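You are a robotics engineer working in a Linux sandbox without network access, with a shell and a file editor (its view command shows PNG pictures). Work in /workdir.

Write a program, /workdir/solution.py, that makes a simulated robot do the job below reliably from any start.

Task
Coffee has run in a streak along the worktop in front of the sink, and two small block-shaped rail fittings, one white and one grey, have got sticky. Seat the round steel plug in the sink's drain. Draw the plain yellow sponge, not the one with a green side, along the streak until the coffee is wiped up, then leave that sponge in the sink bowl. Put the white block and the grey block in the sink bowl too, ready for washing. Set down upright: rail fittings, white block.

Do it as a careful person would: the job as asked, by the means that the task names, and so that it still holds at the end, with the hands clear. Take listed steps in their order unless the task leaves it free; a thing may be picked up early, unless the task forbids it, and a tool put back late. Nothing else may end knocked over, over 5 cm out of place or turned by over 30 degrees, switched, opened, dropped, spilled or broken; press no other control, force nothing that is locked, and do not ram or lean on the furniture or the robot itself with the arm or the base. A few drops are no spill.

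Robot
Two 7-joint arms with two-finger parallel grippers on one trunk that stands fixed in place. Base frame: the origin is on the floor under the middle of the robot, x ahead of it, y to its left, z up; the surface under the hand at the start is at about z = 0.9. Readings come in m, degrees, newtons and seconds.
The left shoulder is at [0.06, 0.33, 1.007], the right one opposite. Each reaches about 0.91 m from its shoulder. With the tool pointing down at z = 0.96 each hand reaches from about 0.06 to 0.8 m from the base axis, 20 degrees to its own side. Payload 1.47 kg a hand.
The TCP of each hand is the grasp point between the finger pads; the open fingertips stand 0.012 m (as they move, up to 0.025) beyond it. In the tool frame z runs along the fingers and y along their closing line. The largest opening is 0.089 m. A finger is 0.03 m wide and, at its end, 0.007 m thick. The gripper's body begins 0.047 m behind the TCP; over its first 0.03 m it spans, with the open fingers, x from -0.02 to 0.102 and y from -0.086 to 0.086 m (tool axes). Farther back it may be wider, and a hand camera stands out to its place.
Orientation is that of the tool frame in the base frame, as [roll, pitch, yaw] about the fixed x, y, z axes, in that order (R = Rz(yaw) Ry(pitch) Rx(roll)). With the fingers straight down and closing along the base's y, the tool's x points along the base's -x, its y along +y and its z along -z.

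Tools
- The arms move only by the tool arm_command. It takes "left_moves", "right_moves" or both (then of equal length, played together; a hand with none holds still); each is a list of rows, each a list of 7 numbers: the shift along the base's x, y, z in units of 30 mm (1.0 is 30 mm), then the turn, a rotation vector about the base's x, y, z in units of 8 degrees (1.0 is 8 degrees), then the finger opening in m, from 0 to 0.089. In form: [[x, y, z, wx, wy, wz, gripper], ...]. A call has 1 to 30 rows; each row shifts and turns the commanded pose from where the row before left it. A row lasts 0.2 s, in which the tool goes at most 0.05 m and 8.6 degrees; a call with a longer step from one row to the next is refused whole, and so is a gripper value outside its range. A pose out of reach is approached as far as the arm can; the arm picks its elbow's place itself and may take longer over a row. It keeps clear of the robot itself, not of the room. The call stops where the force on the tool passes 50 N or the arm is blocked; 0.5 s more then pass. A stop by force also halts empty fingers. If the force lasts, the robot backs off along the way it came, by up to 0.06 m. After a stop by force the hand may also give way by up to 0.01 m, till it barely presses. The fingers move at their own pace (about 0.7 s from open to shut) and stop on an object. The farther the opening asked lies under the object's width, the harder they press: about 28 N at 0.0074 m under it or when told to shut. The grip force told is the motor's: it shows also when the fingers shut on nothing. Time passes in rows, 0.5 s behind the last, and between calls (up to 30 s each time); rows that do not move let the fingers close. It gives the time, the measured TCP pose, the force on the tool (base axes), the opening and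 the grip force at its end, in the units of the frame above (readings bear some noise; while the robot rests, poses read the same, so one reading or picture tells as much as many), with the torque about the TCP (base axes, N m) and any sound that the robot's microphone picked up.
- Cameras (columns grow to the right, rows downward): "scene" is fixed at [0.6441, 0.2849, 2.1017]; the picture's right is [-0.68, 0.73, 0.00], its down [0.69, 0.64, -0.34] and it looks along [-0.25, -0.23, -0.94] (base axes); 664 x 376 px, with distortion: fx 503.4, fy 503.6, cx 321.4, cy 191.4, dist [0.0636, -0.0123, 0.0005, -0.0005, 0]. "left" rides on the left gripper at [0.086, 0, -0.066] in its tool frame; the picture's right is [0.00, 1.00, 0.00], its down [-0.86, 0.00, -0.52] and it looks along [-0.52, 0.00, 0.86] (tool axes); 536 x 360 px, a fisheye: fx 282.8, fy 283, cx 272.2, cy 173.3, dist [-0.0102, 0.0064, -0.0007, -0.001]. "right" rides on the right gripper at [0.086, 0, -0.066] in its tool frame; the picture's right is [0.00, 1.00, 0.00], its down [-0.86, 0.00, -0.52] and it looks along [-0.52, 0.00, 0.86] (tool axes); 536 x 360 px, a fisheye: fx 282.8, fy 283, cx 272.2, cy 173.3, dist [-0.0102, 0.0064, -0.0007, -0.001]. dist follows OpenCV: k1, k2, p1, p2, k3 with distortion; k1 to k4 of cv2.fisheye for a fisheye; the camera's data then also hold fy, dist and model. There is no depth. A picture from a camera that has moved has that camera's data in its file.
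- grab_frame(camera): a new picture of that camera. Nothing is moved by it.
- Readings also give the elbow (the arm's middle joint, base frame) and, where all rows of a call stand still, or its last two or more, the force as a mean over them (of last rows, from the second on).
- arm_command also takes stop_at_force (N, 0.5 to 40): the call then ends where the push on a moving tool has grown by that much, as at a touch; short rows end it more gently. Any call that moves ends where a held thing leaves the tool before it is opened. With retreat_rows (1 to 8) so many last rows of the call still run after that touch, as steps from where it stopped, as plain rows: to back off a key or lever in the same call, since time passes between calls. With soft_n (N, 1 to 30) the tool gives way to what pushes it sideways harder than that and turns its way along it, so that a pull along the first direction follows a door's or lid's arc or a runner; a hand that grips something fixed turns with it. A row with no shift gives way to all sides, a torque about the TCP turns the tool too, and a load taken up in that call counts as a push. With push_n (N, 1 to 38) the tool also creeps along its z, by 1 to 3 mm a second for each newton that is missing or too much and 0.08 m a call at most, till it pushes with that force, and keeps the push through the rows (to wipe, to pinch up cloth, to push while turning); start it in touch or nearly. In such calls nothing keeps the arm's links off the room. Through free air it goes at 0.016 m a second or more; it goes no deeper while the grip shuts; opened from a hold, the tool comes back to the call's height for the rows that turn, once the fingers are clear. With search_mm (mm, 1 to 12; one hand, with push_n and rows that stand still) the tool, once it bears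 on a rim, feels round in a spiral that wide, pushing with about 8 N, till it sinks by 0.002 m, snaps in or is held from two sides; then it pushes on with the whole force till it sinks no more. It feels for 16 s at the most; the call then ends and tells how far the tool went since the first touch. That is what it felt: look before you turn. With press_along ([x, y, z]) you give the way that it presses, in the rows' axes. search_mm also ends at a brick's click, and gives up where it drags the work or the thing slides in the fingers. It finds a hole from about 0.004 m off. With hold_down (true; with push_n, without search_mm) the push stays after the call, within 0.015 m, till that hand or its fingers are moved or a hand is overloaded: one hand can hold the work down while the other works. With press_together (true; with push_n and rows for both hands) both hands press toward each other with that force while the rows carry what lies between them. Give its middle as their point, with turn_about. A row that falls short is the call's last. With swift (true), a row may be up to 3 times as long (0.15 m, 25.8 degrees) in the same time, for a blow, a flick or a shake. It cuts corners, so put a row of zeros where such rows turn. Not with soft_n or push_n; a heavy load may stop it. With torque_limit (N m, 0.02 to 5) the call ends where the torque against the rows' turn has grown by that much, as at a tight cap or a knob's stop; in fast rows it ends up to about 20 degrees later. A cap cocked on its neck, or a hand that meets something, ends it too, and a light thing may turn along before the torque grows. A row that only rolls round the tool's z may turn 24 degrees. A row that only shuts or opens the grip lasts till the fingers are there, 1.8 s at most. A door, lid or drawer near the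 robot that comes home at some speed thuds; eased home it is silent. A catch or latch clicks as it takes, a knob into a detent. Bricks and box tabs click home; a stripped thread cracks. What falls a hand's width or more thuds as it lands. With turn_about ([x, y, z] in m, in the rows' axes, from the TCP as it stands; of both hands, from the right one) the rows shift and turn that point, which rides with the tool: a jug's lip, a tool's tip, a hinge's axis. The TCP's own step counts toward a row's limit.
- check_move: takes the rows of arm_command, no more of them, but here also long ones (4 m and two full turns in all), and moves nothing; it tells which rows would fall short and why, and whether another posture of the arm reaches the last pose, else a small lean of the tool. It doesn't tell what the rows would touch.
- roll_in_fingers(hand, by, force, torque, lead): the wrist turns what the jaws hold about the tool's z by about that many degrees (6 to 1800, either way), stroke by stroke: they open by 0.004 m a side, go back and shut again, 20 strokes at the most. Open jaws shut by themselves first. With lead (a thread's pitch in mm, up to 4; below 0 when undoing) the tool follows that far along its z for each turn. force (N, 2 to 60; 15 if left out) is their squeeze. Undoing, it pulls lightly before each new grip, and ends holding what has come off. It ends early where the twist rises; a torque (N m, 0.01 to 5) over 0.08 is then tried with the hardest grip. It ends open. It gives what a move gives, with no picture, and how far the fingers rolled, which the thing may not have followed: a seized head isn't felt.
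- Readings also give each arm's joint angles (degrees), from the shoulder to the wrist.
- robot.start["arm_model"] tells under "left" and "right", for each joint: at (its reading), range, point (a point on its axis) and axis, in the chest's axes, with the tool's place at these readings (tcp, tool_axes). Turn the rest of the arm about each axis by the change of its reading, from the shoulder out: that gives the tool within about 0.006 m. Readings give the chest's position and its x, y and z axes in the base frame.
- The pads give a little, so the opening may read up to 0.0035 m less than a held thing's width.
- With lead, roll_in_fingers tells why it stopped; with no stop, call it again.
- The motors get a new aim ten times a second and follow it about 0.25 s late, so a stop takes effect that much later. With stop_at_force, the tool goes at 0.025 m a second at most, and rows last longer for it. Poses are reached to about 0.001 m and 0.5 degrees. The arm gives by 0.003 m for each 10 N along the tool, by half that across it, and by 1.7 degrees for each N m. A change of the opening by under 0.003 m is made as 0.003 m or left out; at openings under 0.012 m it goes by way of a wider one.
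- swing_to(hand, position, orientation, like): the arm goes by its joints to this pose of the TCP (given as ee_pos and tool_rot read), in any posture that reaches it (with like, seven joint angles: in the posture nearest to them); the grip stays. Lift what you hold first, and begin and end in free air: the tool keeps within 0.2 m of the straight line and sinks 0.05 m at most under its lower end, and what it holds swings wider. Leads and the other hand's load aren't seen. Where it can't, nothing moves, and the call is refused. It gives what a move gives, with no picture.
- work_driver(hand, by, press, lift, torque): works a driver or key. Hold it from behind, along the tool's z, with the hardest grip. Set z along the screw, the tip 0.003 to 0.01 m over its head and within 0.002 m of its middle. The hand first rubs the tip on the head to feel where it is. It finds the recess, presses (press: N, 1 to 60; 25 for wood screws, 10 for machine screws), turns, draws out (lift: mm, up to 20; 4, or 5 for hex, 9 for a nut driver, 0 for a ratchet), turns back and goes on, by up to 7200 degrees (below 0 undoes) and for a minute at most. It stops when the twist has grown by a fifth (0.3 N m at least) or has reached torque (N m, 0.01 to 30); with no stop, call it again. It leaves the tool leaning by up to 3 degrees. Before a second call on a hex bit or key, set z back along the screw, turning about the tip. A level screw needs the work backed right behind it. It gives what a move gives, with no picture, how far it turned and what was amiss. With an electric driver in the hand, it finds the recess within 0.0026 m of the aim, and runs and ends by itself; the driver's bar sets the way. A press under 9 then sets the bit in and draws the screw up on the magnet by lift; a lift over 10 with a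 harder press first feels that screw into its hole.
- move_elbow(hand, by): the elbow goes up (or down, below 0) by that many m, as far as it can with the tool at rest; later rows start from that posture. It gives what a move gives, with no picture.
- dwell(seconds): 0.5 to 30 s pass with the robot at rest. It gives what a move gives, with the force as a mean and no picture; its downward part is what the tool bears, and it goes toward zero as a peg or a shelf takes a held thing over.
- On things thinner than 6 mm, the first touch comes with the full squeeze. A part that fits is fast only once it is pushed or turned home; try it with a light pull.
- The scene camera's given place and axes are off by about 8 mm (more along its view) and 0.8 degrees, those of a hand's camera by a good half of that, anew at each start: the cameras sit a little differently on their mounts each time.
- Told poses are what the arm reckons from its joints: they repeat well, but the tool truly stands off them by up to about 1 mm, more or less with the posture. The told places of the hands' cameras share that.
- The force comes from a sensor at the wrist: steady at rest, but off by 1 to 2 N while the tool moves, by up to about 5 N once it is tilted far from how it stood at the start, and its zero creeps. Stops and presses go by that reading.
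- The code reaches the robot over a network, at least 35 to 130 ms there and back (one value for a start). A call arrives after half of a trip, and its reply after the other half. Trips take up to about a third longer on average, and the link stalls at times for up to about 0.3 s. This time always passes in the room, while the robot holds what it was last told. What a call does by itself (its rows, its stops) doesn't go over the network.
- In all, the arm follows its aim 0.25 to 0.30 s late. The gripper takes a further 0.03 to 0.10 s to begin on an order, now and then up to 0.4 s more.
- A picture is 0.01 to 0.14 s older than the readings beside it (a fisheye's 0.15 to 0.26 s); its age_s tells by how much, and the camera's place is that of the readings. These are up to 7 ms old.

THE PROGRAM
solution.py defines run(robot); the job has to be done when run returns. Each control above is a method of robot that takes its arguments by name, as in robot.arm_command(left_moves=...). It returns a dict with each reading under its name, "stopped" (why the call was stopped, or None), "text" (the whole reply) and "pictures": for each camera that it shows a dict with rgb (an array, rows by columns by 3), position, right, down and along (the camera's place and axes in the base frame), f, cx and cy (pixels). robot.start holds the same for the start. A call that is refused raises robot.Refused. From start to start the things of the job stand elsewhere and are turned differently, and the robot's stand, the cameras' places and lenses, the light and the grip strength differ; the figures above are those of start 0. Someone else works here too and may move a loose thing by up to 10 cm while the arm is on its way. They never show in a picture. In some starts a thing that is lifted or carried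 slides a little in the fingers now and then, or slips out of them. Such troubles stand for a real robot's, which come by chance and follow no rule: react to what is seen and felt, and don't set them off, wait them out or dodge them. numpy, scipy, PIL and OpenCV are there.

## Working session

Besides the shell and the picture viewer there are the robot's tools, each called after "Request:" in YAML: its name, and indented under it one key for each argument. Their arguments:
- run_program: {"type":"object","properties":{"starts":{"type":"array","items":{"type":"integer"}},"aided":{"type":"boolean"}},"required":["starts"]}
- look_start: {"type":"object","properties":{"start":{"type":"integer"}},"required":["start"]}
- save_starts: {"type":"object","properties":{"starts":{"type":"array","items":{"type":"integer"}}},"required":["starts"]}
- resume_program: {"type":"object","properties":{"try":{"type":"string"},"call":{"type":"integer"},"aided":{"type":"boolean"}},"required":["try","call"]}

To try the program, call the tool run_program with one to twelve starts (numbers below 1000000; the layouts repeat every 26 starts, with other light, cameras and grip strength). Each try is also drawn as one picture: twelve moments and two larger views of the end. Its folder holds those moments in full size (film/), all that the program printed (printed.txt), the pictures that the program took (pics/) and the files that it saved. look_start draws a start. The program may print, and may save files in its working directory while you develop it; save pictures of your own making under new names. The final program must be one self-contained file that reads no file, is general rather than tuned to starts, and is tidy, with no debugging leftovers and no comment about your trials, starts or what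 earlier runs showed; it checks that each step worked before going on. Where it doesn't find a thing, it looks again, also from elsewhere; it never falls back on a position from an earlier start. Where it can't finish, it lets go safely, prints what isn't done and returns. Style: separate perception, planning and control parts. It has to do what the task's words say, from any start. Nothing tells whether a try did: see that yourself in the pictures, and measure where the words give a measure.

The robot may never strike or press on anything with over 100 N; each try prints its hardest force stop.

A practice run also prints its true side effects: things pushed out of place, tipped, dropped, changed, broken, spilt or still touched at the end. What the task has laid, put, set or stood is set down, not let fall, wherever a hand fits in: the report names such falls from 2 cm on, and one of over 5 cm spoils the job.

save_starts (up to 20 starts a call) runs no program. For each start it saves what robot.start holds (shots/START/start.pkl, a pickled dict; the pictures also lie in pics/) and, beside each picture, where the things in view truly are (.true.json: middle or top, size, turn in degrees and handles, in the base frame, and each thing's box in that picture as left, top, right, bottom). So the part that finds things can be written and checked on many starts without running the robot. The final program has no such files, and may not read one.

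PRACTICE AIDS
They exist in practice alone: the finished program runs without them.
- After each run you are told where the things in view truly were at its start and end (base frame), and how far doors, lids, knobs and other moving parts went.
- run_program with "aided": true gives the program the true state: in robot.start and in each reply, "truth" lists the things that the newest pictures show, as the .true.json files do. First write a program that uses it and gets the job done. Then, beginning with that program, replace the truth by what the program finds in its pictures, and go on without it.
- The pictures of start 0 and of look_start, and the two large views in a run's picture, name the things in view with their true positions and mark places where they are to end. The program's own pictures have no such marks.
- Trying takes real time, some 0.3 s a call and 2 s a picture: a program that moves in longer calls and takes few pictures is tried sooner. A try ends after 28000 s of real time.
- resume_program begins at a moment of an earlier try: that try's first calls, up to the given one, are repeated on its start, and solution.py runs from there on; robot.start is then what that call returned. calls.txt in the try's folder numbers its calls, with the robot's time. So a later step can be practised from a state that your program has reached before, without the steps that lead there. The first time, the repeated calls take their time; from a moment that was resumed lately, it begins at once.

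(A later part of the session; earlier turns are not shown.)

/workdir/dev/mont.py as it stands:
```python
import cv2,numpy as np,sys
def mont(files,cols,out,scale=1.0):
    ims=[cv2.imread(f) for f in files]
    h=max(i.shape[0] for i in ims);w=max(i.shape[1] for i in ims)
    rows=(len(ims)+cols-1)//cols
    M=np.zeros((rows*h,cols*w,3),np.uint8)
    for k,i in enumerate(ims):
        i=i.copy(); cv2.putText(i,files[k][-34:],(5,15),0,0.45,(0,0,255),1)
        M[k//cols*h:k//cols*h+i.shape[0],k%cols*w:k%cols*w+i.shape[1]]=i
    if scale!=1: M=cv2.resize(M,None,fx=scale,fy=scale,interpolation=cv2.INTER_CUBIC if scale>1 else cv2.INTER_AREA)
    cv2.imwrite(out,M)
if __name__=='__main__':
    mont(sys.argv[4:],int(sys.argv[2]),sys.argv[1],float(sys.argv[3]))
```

View /workdir/dev/m1.png

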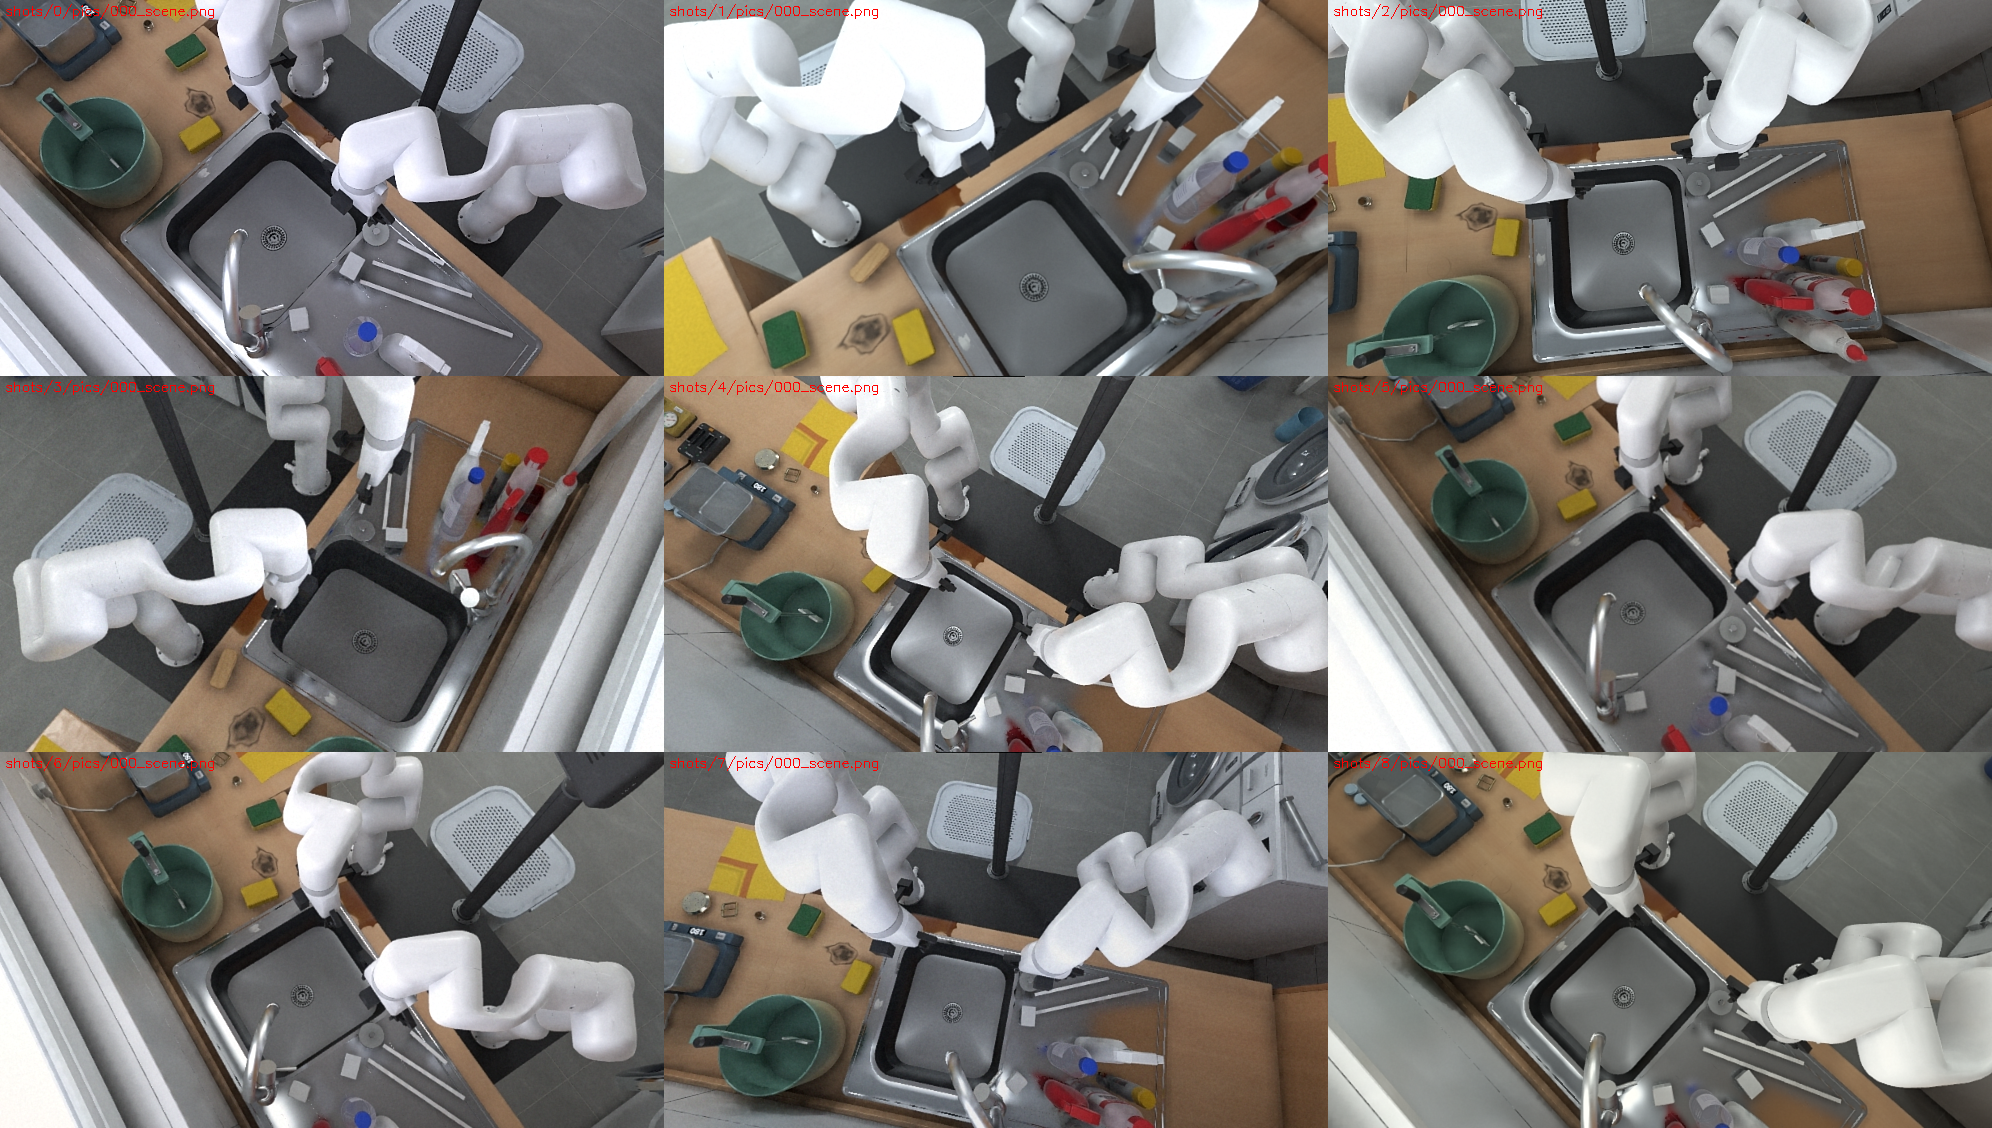

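View /workdir/dev/m2.png

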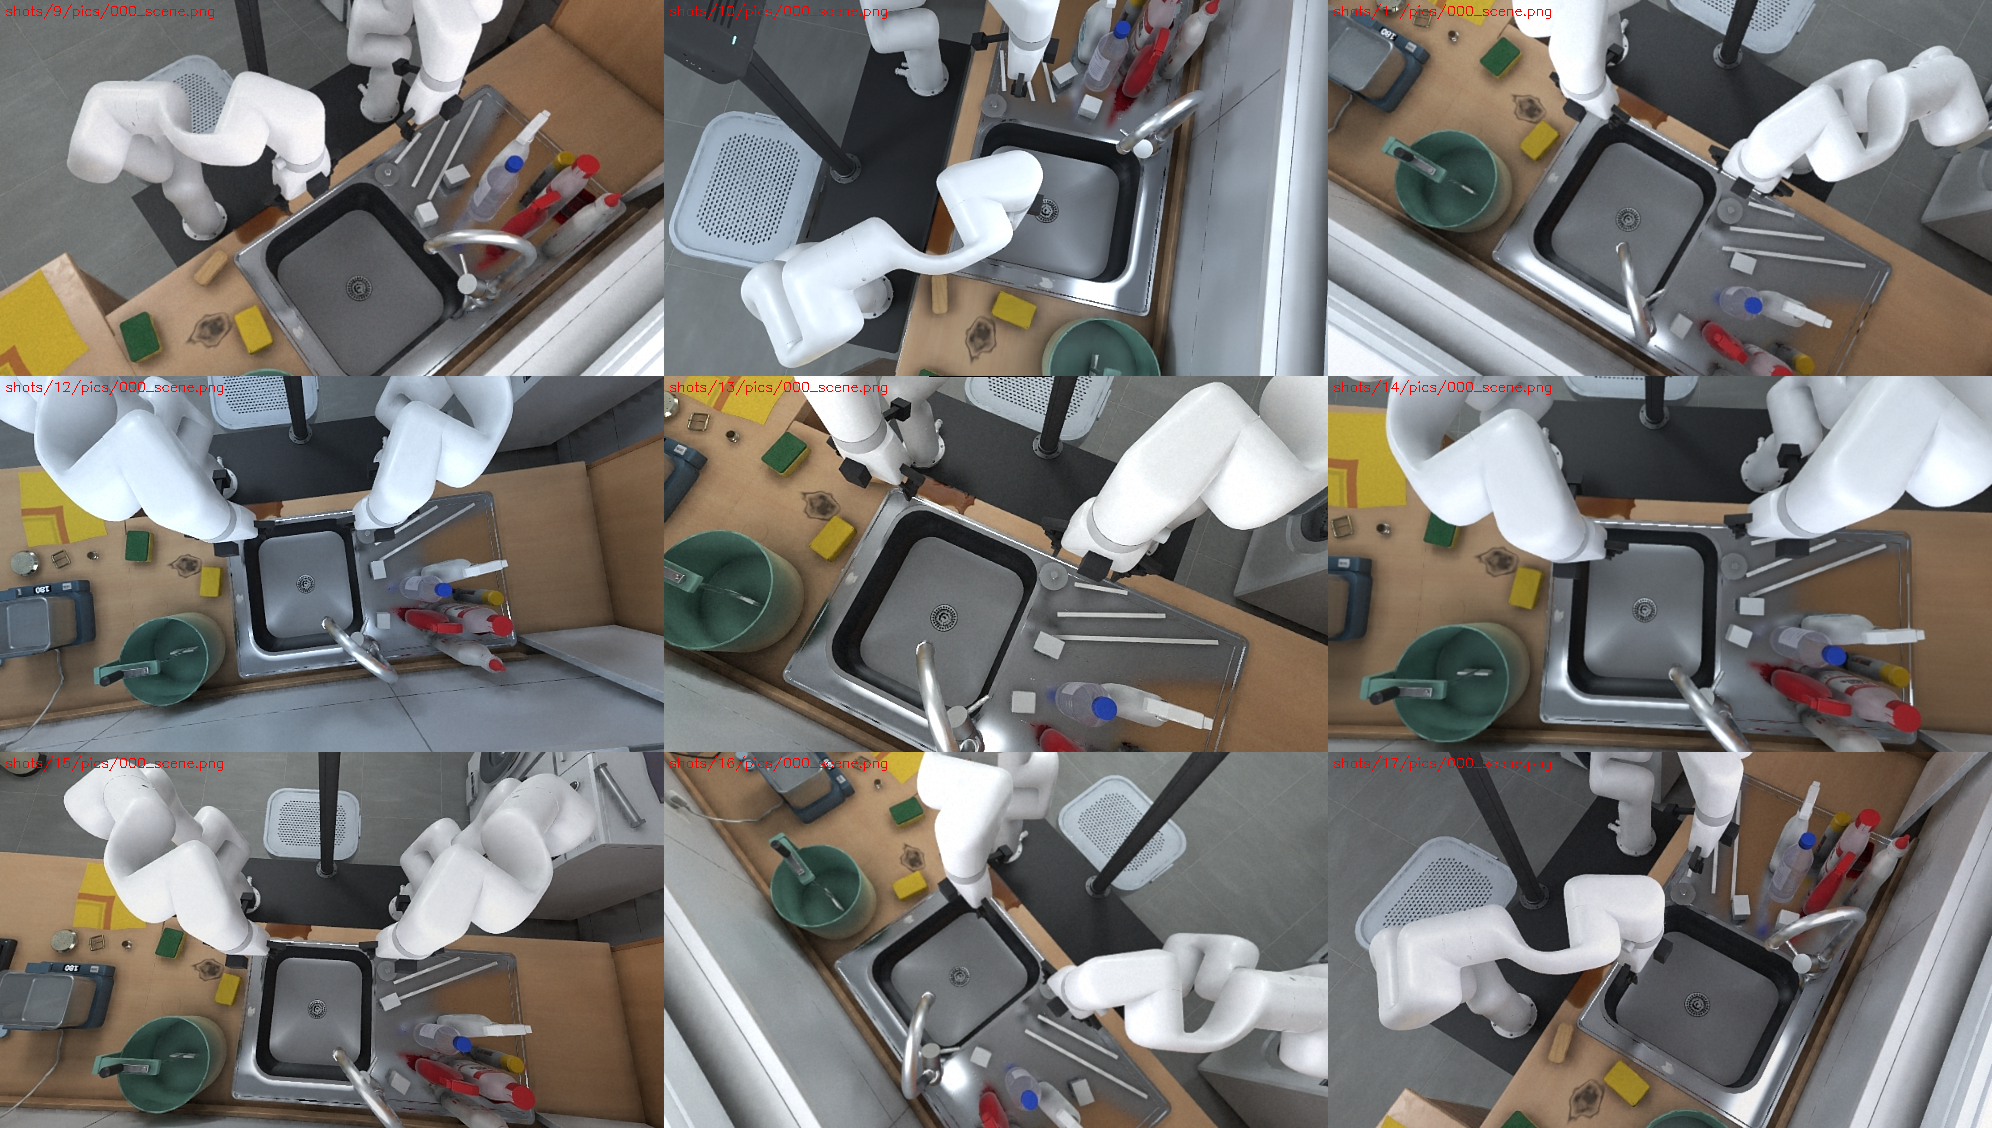

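```bash
cd /workdir; cat > dev/summ2.py <<'E'
import json,glob,pickle
names=set()
for s in range(26):
    th={}
    for c in ['scene','left','right']:
        for t in json.load(open(f'shots/{s}/pics/000_{c}.true.json'))['things']:
            th[t['name']]=t; names.add(t['name'])
    y0=th['sink drain']['top'][1]; x0=th['sink drain']['top'][0]
    def r(n):
        if n not in th: return '   -   '
        t=th[n];return f"({t['centre'][0]:.3f},{t['centre'][1]-y0:.3f},{t['centre'][2]:.3f}) {t.get('yaw','')}"
    print(s,th['sink drain']['top'],'plug',r('sink plug'),'brk',r('rail bracket'),'end',r('rail end block'),'sp',r('yellow sponge'))
print(names)
E
python3 dev/summ2.py
```

```text
0 [0.485, -0.051, 0.754] plug (0.324,0.209,0.912) -88.0 brk (0.431,0.226,0.926) -166.0 end (0.599,0.220,0.927) 54.0 sp (0.440,-0.289,0.916) 
1 [0.485, -0.001, 0.754] plug (0.353,0.226,0.912) 93.0 brk (0.416,0.452,0.926) 104.0 end (0.570,0.249,0.927) 112.0 sp (0.440,-0.289,0.916) 
2 [0.485, -0.001, 0.754] plug (0.345,0.229,0.912) -90.0 brk (0.485,0.243,0.926) -155.0 end (0.636,0.242,0.927) -93.0 sp (0.440,-0.289,0.916) 
3 [0.485, -0.051, 0.754] plug (0.336,0.217,0.912) -92.0 brk (0.427,0.232,0.926) -152.0 end (0.623,0.209,0.927) 127.0 sp (0.440,-0.289,0.916) 
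4 [0.485, -0.051, 0.754] plug (0.291,0.213,0.912) -92.0 brk (0.486,0.240,0.926) 113.0 end (0.570,0.217,0.927) -128.0 sp (0.440,-0.289,0.916) 
5 [0.485, -0.051, 0.754] plug (0.345,0.229,0.912) -90.0 brk (0.450,0.313,0.926) -138.0 end (0.641,0.217,0.927) 151.0 sp (0.440,-0.289,0.916) 
6 [0.485, -0.051, 0.754] plug (0.396,0.213,0.912) -13.0 brk (0.487,0.249,0.926) -139.0 end (0.628,0.229,0.927) 126.0 sp (0.440,-0.289,0.916) 
7 [0.485, -0.051, 0.754] plug (0.345,0.229,0.912) -90.0 brk (0.453,0.236,0.926) -175.0 end (0.633,0.233,0.927) 147.0 sp (0.440,-0.289,0.916) 
8 [0.485, -0.051, 0.754] plug (0.317,0.214,0.912) -12.0 brk (0.423,0.389,0.926) -99.0 end (0.588,0.254,0.927) -37.0 sp (0.440,-0.289,0.916) 
9 [0.485, -0.101, 0.754] plug (0.315,0.221,0.912) -95.0 brk (0.435,0.347,0.926) -103.0 end (0.469,0.215,0.927) -16.0 sp (0.440,-0.289,0.916) 
10 [0.485, -0.001, 0.754] plug (0.285,0.215,0.912) 89.0 brk (0.449,0.327,0.926) -137.0 end (0.531,0.256,0.927) -11.0 sp (0.440,-0.289,0.916) 
11 [0.485, -0.001, 0.754] plug (0.345,0.229,0.912) -90.0 brk (0.449,0.317,0.926) -80.0 end (0.657,0.261,0.927) -2.0 sp (0.440,-0.289,0.916) 
12 [0.485, -0.051, 0.754] plug (0.345,0.229,0.912) -90.0 brk (0.469,0.243,0.926) 3.0 end (0.628,0.237,0.927) -7.0 sp (0.440,-0.289,0.916) 
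13 [0.485, -0.051, 0.754] plug (0.306,0.210,0.912) -13.0 brk (0.460,0.256,0.926) -90.0 end (0.586,0.252,0.927) -69.0 sp (0.440,-0.289,0.916) 
14 [0.485, -0.001, 0.754] plug (0.363,0.220,0.912) 45.0 brk (0.460,0.256,0.926) -90.0 end (0.531,0.230,0.927) -109.0 sp (0.440,-0.289,0.916) 
15 [0.485, -0.001, 0.754] plug (0.345,0.229,0.912) -90.0 brk (0.447,0.231,0.926) -64.0 end (0.676,0.259,0.927) -119.0 sp (0.440,-0.289,0.916) 
16 [0.485, -0.051, 0.754] plug (0.303,0.213,0.912) -14.0 brk (0.424,0.463,0.926) 71.0 end (0.577,0.234,0.927) -61.0 sp (0.440,-0.289,0.916) 
17 [0.485, -0.051, 0.754] plug (0.315,0.209,0.912) 13.0 brk (0.468,0.237,0.926) -58.0 end (0.589,0.263,0.927) 13.0 sp (0.440,-0.289,0.916) 
18 [0.485, -0.001, 0.754] plug (0.360,0.218,0.912) 134.0 brk (0.460,0.256,0.926) -90.0 end (0.562,0.223,0.927) 87.0 sp (0.440,-0.289,0.916) 
19 [0.485, -0.051, 0.754] plug (0.382,0.216,0.912) 80.0 brk (0.460,0.256,0.926) -90.0 end (0.603,0.208,0.927) -65.0 sp (0.440,-0.289,0.916) 
20 [0.485, -0.101, 0.754] plug (0.364,0.214,0.912) 95.0 brk (0.455,0.304,0.926) 42.0 end (0.617,0.259,0.927) -57.0 sp (0.440,-0.289,0.916) 
21 [0.485, -0.101, 0.754] plug (0.560,0.231,0.912) 152.0 brk (0.445,0.326,0.926) -116.0 end (0.660,0.266,0.927) 113.0 sp (0.440,-0.289,0.916) 
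22 [0.485, -0.001, 0.754] plug (0.361,0.219,0.912) 95.0 brk (0.490,0.252,0.926) -165.0 end (0.625,0.218,0.927) 65.0 sp (0.440,-0.289,0.916) 
23 [0.485, -0.001, 0.754] plug (0.345,0.229,0.912) -90.0 brk (0.440,0.330,0.926) 97.0 end (0.627,0.229,0.927) -90.0 sp (0.440,-0.289,0.916) 
24 [0.485, -0.051, 0.754] plug (0.345,0.229,0.912) -90.0 brk (0.468,0.253,0.926) -86.0 end (0.530,0.258,0.927) 70.0 sp (0.440,-0.289,0.916) 
25 [0.485, -0.001, 0.754] plug (0.345,0.229,0.912) -90.0 brk (0.439,0.235,0.926) 163.0 end (0.737,0.337,0.927) 57.0 sp (0.440,-0.289,0.916) 
{'limescale spray', 'sink bowl', 'degreaser spray trigger', 'sink tap lever', 'yellow sponge', 'white edging strip', 'rail bracket', 'sink drain', 'degreaser spray', 'ironing water bottle', 'nail brush', 'sink plug', 'limescale spray trigger', 'lid', 'rail end block'}
```

View /workdir/dev/m3.png

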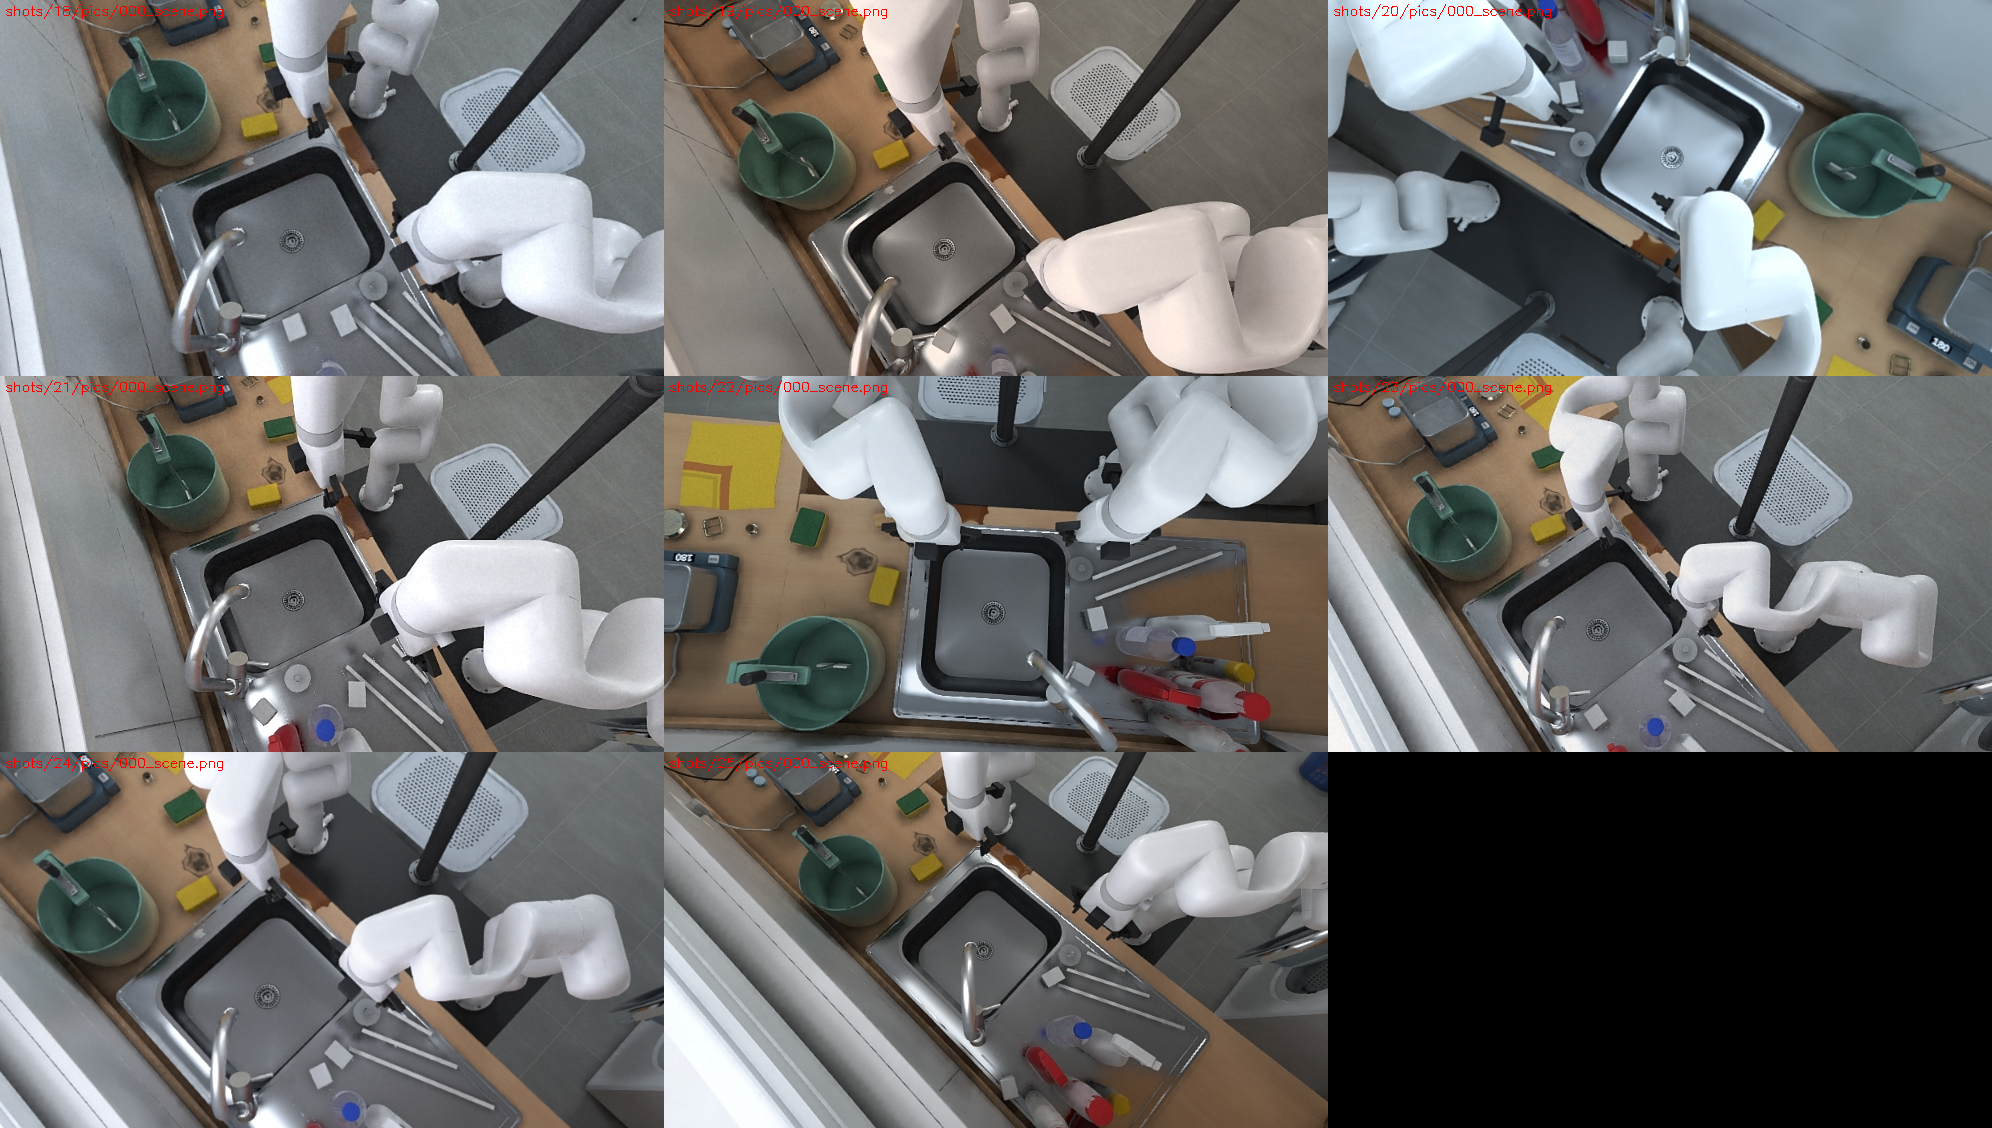

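```bash
cd /workdir; python3 dev/mont.py dev/m1.png 3 1.2 shots/{0,1,11,15,16,21,25,9,8}/pics/000_left.png
```

```text
(no output)
```

View /workdir/dev/m1.png

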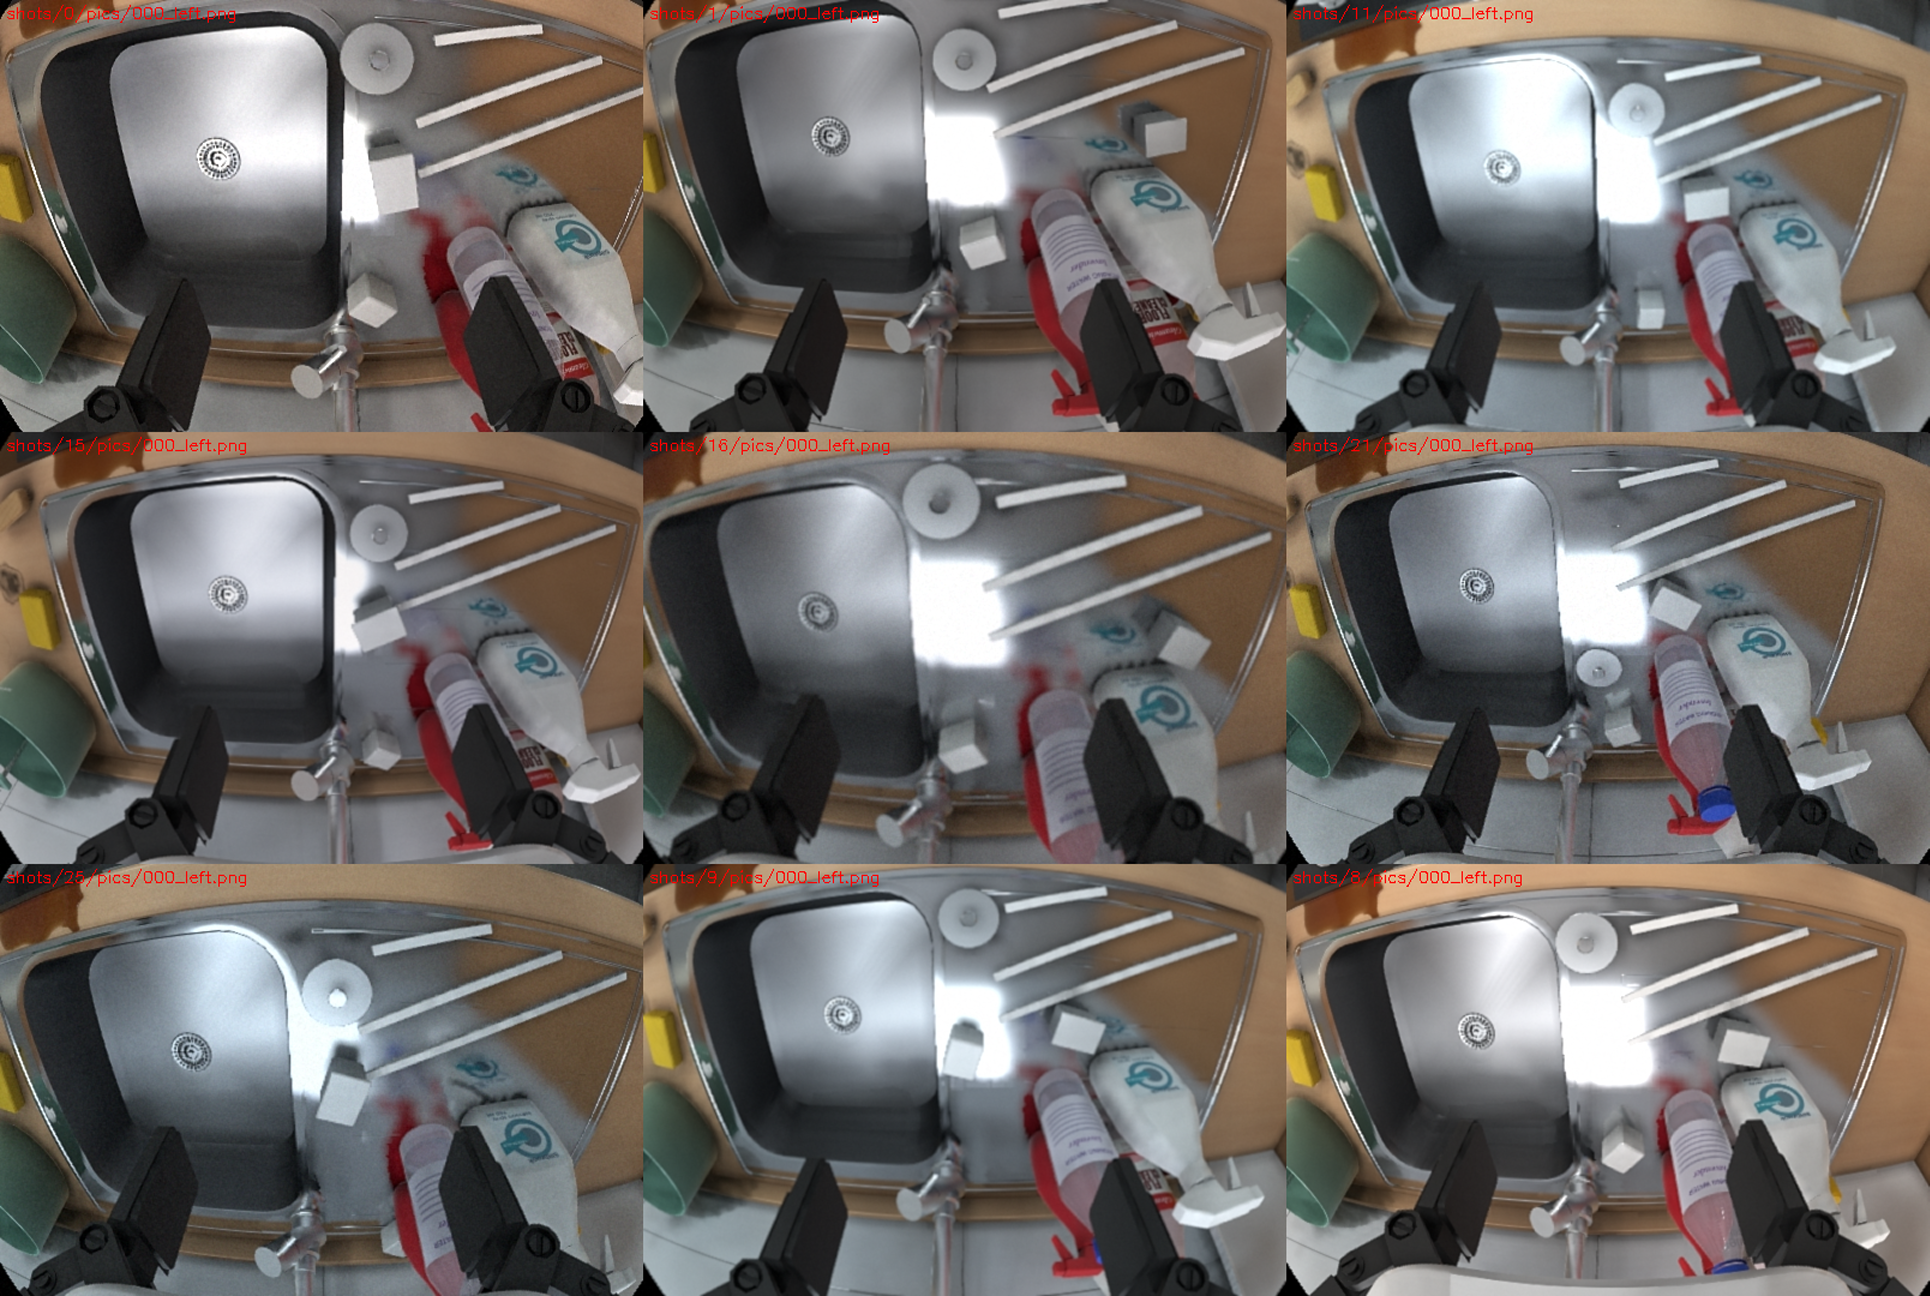

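```bash
cd /workdir; cat > dev/lib.py <<'E'
import numpy as np, cv2, json
from scipy.spatial.transform import Rotation as Rot
DOWN=np.diag([-1.,1.,-1.])
def rz(d): return Rot.from_euler('z',d,degrees=True).as_matrix()
def ry(d): return Rot.from_euler('y',d,degrees=True).as_matrix()
def rx(d): return Rot.from_euler('x',d,degrees=True).as_matrix()
def tool(yaw=0,tilt=0,roll=0): return rz(yaw)@ry(-tilt)@DOWN@rz(roll)
class Cam:
    def __init__(s,d):
        s.p=np.array(d['position'],float); R=np.array([d['right'],d['down'],d['along']],float).T
        u,_,v=np.linalg.svd(R); s.R=u@v
        s.f=np.array([d['f'],d.get('fy',d['f'])]); s.c=np.array([d['cx'],d['cy']]); s.k=np.array(d['dist'],float); s.fish=d['model']=='fisheye'
        s.rgb=d.get('rgb')
    def proj(s,P):
        q=(np.asarray(P,float)-s.p)@s.R
        if s.fish:
            r=np.hypot(q[...,0],q[...,1])+1e-12; t=np.arctan2(r,q[...,2]); t2=t*t
            d=t*(1+t2*(s.k[0]+t2*(s.k[1]+t2*(s.k[2]+t2*s.k[3]))))
            return q[...,:2]*(d/r)[...,None]*s.f+s.c
        x=q[...,0]/q[...,2];y=q[...,1]/q[...,2];r2=x*x+y*y;k=s.k
        g=1+r2*(k[0]+r2*(k[1]+r2*k[4]))
        return np.stack([x*g+2*k[2]*x*y+k[3]*(r2+2*x*x),y*g+k[2]*(r2+2*y*y)+2*k[3]*x*y],-1)*s.f+s.c
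    def ray(s,uv):
        m=(np.asarray(uv,float)-s.c)/s.f
        if s.fish:
            d=np.hypot(m[...,0],m[...,1])+1e-12;t=d.copy()
            for _ in range(8):
                t2=t*t;t=d/(1+t2*(s.k[0]+t2*(s.k[1]+t2*(s.k[2]+t2*s.k[3]))))
            q=np.concatenate([m*(np.sin(t)/d)[...,None],np.cos(t)[...,None]],-1)
        else:
            x=m.copy()
            for _ in range(8):
                r2=(x*x).sum(-1,keepdims=True);x=m/(1+r2*(s.k[0]+r2*s.k[1]))
            q=np.concatenate([x,np.ones_like(x[...,:1])],-1);q/=np.linalg.norm(q,axis=-1,keepdims=True)
        return q@s.R.T
    def onz(s,uv,z):
        r=s.ray(uv);return s.p+r*((z-s.p[2])/r[...,2])[...,None]
def load(base):
    d=json.load(open(base+'.json')); d['rgb']=cv2.imread(base+'.png')[...,::-1].copy(); return Cam(d)
def tri(cams,uvs):
    A=np.zeros((3,3));b=np.zeros(3)
    for c,u in zip(cams,uvs):
        r=c.ray(u);M=np.eye(3)-np.outer(r,r);A+=M;b+=M@c.p
    P=np.linalg.solve(A,b);return P,[np.linalg.norm(c.proj(P)-u) for c,u in zip(cams,uvs)]
class Bot:
    def __init__(s,robot): s.r=robot;s.last=robot.start;s.op={h:robot.start[h+'_opening'] for h in('left','right')}
    def pose(s,h): return np.array(s.last[h+'_ee_pos']),Rot.from_euler('xyz',s.last[h+'_tool_rot'],degrees=True).as_matrix()
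    def move(s,h,p=None,R=None,op=None,step=0.04,**kw):
        p0,R0=s.pose(h); p=p0 if p is None else np.array(p,float); R=R0 if R is None else R
        if op is not None: s.op[h]=op
        w=Rot.from_matrix(R@R0.T).as_rotvec(degrees=True);d=p-p0
        n=int(max(1,np.ceil(np.linalg.norm(d)/step),np.ceil(np.linalg.norm(w)/8)))
        row=list(map(float,list(d/n/0.03)+list(w/n/8)+[s.op[h]]))
        while n>0:
            s.last=s.r.arm_command(**{h+'_moves':[row]*min(n,30)},**kw);n-=30
            if s.last['stopped']: break
        p1,R1=s.pose(h)
        print(h,'->',np.round(p,4),'at',p1,'rot err %.1f'%np.degrees(Rot.from_matrix(R@R1.T).magnitude()),'J',s.last[h+'_joint angles'],'F',s.last[h+'_force'],'op',s.last[h+'_opening'],s.last[h+'_finger_force'],s.last['stopped'],list(s.last.get('pictures',{})))
        return s.last
    def grab(s,c): return s.r.grab_frame(camera=c)
E
cat > dev/e1.py <<'E'
def run(robot):
    b=Bot(robot)
    r=b.move('left',[0.33,0.15,1.25],tool())
    print(r['text']); print(r.keys())
    b.move('right',[0.33,-0.22,1.30],tool())
    b.move('right',[0.33,-0.22,1.30],tool(90,59))
    r=b.grab('right'); print(r['text'],r.keys())
    for y in (45,90,135):
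        b.move('left',None,tool(y)); b.grab('right')
    b.move('left',None,tool(90),op=0.04); b.move('left');b.grab('right')
    b.move('left',None,tool(90),op=0.0); b.move('left');b.grab('right')
    b.move('left',None,tool(0),op=0.089)
    for y in (-45,-90):
        b.move('left',None,tool(y)); b.grab('right')
    b.move('left',None,tool(0))
E
cat dev/lib.py dev/e1.py > solution.py
```

```text
(no output)
```

Request:
run_program:
  starts: [25]

```text
start 25: the program ran to its end; ended at 28 s after 22 calls; force stops 0; side effects: none; picture: runs/003_start25/film.png
truly, at the start (base frame, m): sink plug middle [0.345, 0.228, 0.912], turned -90.0 degrees; sink drain top [0.485, -0.001, 0.754], turned -90.0 degrees; yellow sponge middle [0.44, -0.29, 0.916]; sink bowl top [0.485, -0.001, 0.754], turned -90.0 degrees; rail bracket middle [0.439, 0.234, 0.926], turned 163.0 degrees; rail end block middle [0.737, 0.336, 0.927], turned 57.0 degrees; lid middle [0.538, 0.344, 1.153], turned -76.0 degrees; white edging strip middle [0.288, 0.317, 0.906], turned -75.0 degrees; white edging strip middle [0.335, 0.358, 0.906], turned -66.0 degrees; ironing water bottle middle [0.538, 0.344, 1.031], turned -76.0 degrees; nail brush middle [0.26, -0.29, 0.917], turned -75.0 degrees; limescale spray trigger middle [0.495, 0.472, 1.129], turned to -0.0 degrees (shut 0.0, open 24.0); limescale spray middle [0.5, 0.436, 1.036], turned -82.0 degrees; white edging strip middle [0.366, 0.421, 0.906], turned -66.0 degrees; degreaser spray trigger middle [0.631, 0.327, 1.099], turned to -0.0 degrees (shut 0.0, open 24.0); degreaser spray middle [0.635, 0.358, 1.018], turned 82.0 degrees
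truly, at the end (base frame, m): sink plug middle [0.345, 0.228, 0.912], turned -90.0 degrees; sink drain top [0.485, -0.001, 0.754], turned -90.0 degrees; yellow sponge middle [0.44, -0.29, 0.916]; sink bowl top [0.485, -0.001, 0.754], turned -90.0 degrees; rail bracket middle [0.439, 0.234, 0.926], turned 163.0 degrees; rail end block middle [0.737, 0.336, 0.927], turned 57.0 degrees; lid middle [0.538, 0.344, 1.153], turned -76.0 degrees; ironing water bottle middle [0.538, 0.344, 1.031], turned -76.0 degrees; degreaser spray trigger middle [0.631, 0.327, 1.099], turned to -0.0 degrees (shut 0.0, open 24.0); limescale spray trigger middle [0.495, 0.472, 1.129], turned to -0.0 degrees (shut 0.0, open 24.0); white edging strip middle [0.288, 0.317, 0.906], turned -75.0 degrees; nail brush middle [0.26, -0.29, 0.917], turned -75.0 degrees; white edging strip middle [0.335, 0.358, 0.906], turned -66.0 degrees; limescale spray middle [0.5, 0.436, 1.036], turned -82.0 degrees; sink tap lever middle [0.668, 0.151, 0.992], turned to -0.0 degrees (shut 0.0, open 60.0); crank washer crank middle [0.64, -0.401, 1.057], turned to 0.0 degrees (shut 0.0, open 360.0)
truly, parts that move: limescale spray trigger turns from 0 (shut) to 24 (open) degrees: -0 at the start, -0 to -0 on the way, -0 at the end; degreaser spray trigger turns from 0 (shut) to 24 (open) degrees: -0 at the start, -0 to -0 on the way, -0 at the end; crank washer crank turns from 0 (shut) to 360 (open) degrees: 0 at the start, 0 to 0 on the way, 0 at the end; sink tap lever turns from 0 (shut) to 60 (open) degrees: -0 at the start, -0 to -0 on the way, -0 at the end
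_ee_pos', 'left_tool_rot', 'left_force', 'left_torque', 'left_opening', 'left_finger_force', 'left_joint angles', 'left_elbow', 'right_ee_pos', 'right_tool_rot', 'right_force', 'right_torque', 'right_opening', 'right_finger_force', 'right_joint angles', 'right_elbow', "left joints allow a turn about the tool's z of", 'chest position', 'chest axes', 'pictures'])
right -> [ 0.33 -0.22  1.3 ] at [ 0.3291 -0.22    1.3002] rot err 0.3 J [62.1, -20.4, -24.2, 75.9, -9.8, 122.2, -146.0] F [0.1, 0.1, 0.3] op 0.0889 0.1 None []
right -> [ 0.33 -0.22  1.3 ] at [ 0.3305 -0.2203  1.2999] rot err 0.3 J [143.0, -98.5, -7.7, 109.9, -53.1, 108.4, -175.1] F [-1.5, -0.4, -1.4] op 0.0889 0.2 None []
taken dict_keys(['stopped', 'text', 'taken', 'pictures'])
left -> [0.3296 0.1497 1.2497] at [0.3301 0.1499 1.2497] rot err 0.1 J [59.4, -19.8, -17.3, 87.4, -6.3, 111.4, -94.1] F [0.1, 0.0, 0.1] op 0.0889 0.0 None []
left -> [0.3301 0.1499 1.2497] at [0.3294 0.1495 1.2498] rot err 0.2 J [52.8, -19.3, -12.9, 87.5, -4.6, 111.3, -51.2] F [0.4, -0.2, 0.2] op 0.0889 0.1 None []
left -> [0.3294 0.1495 1.2498] at [0.3294 0.1497 1.2498] rot err 0.1 J [43.9, -18.7, -6.9, 87.5, -2.4, 111.2, -8.6] F [0.2, 0.1, 0.2] op 0.0889 0.0 None []
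left -> [0.3294 0.1497 1.2498] at [0.3298 0.1498 1.2499] rot err 0.2 J [50.6, -19.3, -11.5, 87.7, -4.0, 111.0, -51.7] F [0.1, 0.0, -0.1] op 0.0395 0.1 None []
left -> [0.3298 0.1498 1.2499] at [0.3297 0.1499 1.25  ] rot err 0.1 J [50.6, -19.3, -11.5, 87.7, -4.0, 111.0, -51.6] F [0.1, -0.1, -0.1] op 0.0395 0.0 None []
left -> [0.3297 0.1499 1.25  ] at [0.3297 0.1499 1.2499] rot err 0.2 J [50.6, -19.3, -11.5, 87.7, -4.0, 111.0, -51.6] F [0.1, 0.0, -0.2] op 0.0 22.1 None []
left -> [0.3297 0.1499 1.2499] at [0.3297 0.1499 1.2499] rot err 0.0 J [50.6, -19.3, -11.5, 87.7, -4.0, 111.0, -51.6] F [0.1, 0.0, -0.2] op 0.0 22.9 None []
left -> [0.3297 0.1499 1.2499] at [0.3297 0.1499 1.2499] rot err 0.2 J [67.9, -21.1, -22.5, 87.5, -8.7, 111.7, -136.6] F [0.4, -0.3, -0.1] op 0.0889 0.1 None []
left -> [0.3297 0.1499 1.2499] at [0.3297 0.1497 1.25  ] rot err 0.1 J [85.7, -24.5, -32.6, 87.0, -14.1, 113.3, -175.3] F [0.1, -0.1, 0.0] op 0.0889 0.2 None []
left -> [0.3297 0.1497 1.25  ] at [0.3296 0.1496 1.25  ] rot err 0.3 J [158.9, -60.7, -31.7, 79.4, -52.8, 145.0, -175.3] F [0.3, -0.1, 0.5] op 0.0889 0.0 None []
left -> [0.3296 0.1496 1.25  ] at [0.3297 0.15   1.2495] rot err 0.7 J [136.2, -47.3, -41.6, 82.8, -38.8, 129.6, -101.4] F [0.5, -0.5, -0.4] op 0.0889 0.1 None []
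```

```bash
cd /workdir; ls -R runs/003_start25 | head -50; head -30 runs/003_start25/printed.txt | cut -c1-300; cat runs/003_start25/calls.txt | head -8; python3 dev/mont.py dev/m1.png 3 1.2 runs/003_start25/pics/*right.png
```

```text
runs/003_start25:
calls.txt
film
film.png
pics
printed.txt
solution.py

runs/003_start25/film:
00_0s.png
01_0s.png
02_6s.png
03_6s.png
04_13s.png
05_13s.png
06_21s.png
07_21s.png
08_28s.png
09_28s.png
10_28s.png
11_28s.png

runs/003_start25/pics:
000_left.json
000_left.png
000_right.json
000_right.png
000_scene.json
000_scene.png
005_right.json
005_right.png
007_right.json
007_right.png
009_right.json
009_right.png
012_right.json
012_right.png
015_right.json
015_right.png
018_right.json
018_right.png
022_right.json
022_right.png
024_right.json
024_right.png
left -> [0.33 0.15 1.25] at [0.3296 0.1497 1.2493] rot err 0.1 J [69.5, -21.2, -23.5, 87.5, -9.0, 111.9, -136.1] F [0.3, 0.1, 0.0] op 0.0889 0.1 None []
time: 1.4
left_ee_pos: [0.3296, 0.1497, 1.2493]
left_tool_rot: [-180.0, 0.1, 180.0]
left_force: [0.3, 0.1, 0.0]
left_torque: [-0.02, 0.03, -0.01]
left_opening: 0.0889
left_finger_force: 0.1
left_joint angles: [69.5, -21.2, -23.5, 87.5, -9.0, 111.9, -136.1]
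left_elbow: [0.0579, 0.3951, 1.2981]
right_ee_pos: [0.3639, -0.1441, 1.1461]
right_tool_rot: [180.0, 0.1, -180.0]
right_force: [-0.2, 0.0, 0.2]
right_torque: [0.0, -0.02, 0.01]
right_opening: 0.0889
right_finger_force: 0.0
right_joint angles: [63.8, -24.2, -23.6, 108.5, -9.6, 93.7, -138.6]
right_elbow: [0.0451, -0.4082, 1.294]
left joints allow a turn about the tool's z of: [100.0, -330.0]
chest position: [-0.0001, -0.0, 1.0071]
chest axes: [[1.0, 0.0, 0.0], [0.0, 1.0, -0.0001], [0.0, 0.0001, 1.0]]
dict_keys(['stopped', 'text', 'time', 'left_ee_pos', 'left_tool_rot', 'left_force', 'left_torque', 'left_opening', 'left_finger_force', 'left_joint angles', 'left_elbow', 'right_ee_pos', 'right_tool_rot', 'right_force', 'right_torque', 'right_opening', 'right_finger_force', 'right_joint angles', 'ri
right -> [ 0.33 -0.22  1.3 ] at [ 0.3291 -0.22    1.3002] rot err 0.3 J [62.1, -20.4, -24.2, 75.9, -9.8, 122.2, -146.0] F [0.1, 0.1, 0.3] op 0.0889 0.1 None []
right -> [ 0.33 -0.22  1.3 ] at [ 0.3305 -0.2203  1.2999] rot err 0.3 J [143.0, -98.5, -7.7, 109.9, -53.1, 108.4, -175.1] F [-1.5, -0.4, -1.4] op 0.0889 0.2 None []
taken dict_keys(['stopped', 'text', 'taken', 'pictures'])
left -> [0.3296 0.1497 1.2497] at [0.3301 0.1499 1.2497] rot err 0.1 J [59.4, -19.8, -17.3, 87.4, -6.3, 111.4, -94.1] F [0.1, 0.0, 0.1] op 0.0889 0.0 None []
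left -> [0.3301 0.1499 1.2497] at [0.3294 0.1495 1.2498] rot err 0.2 J [52.8, -19.3, -12.9, 87.5, -4.6, 111.3, -51.2] F [0.4, -0.2, 0.2] op 0.0889 0.1 None []
left -> [0.3294 0.1495 1.2498] at [0.3294 0.1497 1.2498] rot err 0.1 J [43.9, -18.7, -6.9, 87.5, -2.4, 111.2, -8.6] F [0.2, 0.1, 0.2] op 0.0889 0.0 None []
left -> [0.3294 0.1497 1.2498] at [0.3298 0.1498 1.2499] rot err 0.2 J [50.6, -19.3, -11.5, 87.7, -4.0, 111.0, -51.7] F [0.1, 0.0, -0.1] op 0.0395 0.1 None []
left -> [0.3298 0.1498 1.2499] at [0.3297 0.1499 1.25  ] rot err 0.1 J [50.6, -19.3, -11.5, 87.7, -4.0, 111.0, -51.6] F [0.1, -0.1, -0.1] op 0.0395 0.0 None []
1 1.4 s arm_command
2 3.2 s arm_command
3 6.5 s arm_command
4 6.6 s grab_frame
5 8.5 s arm_command
6 8.6 s grab_frame
7 10.5 s arm_command
8 10.7 s grab_frame
```

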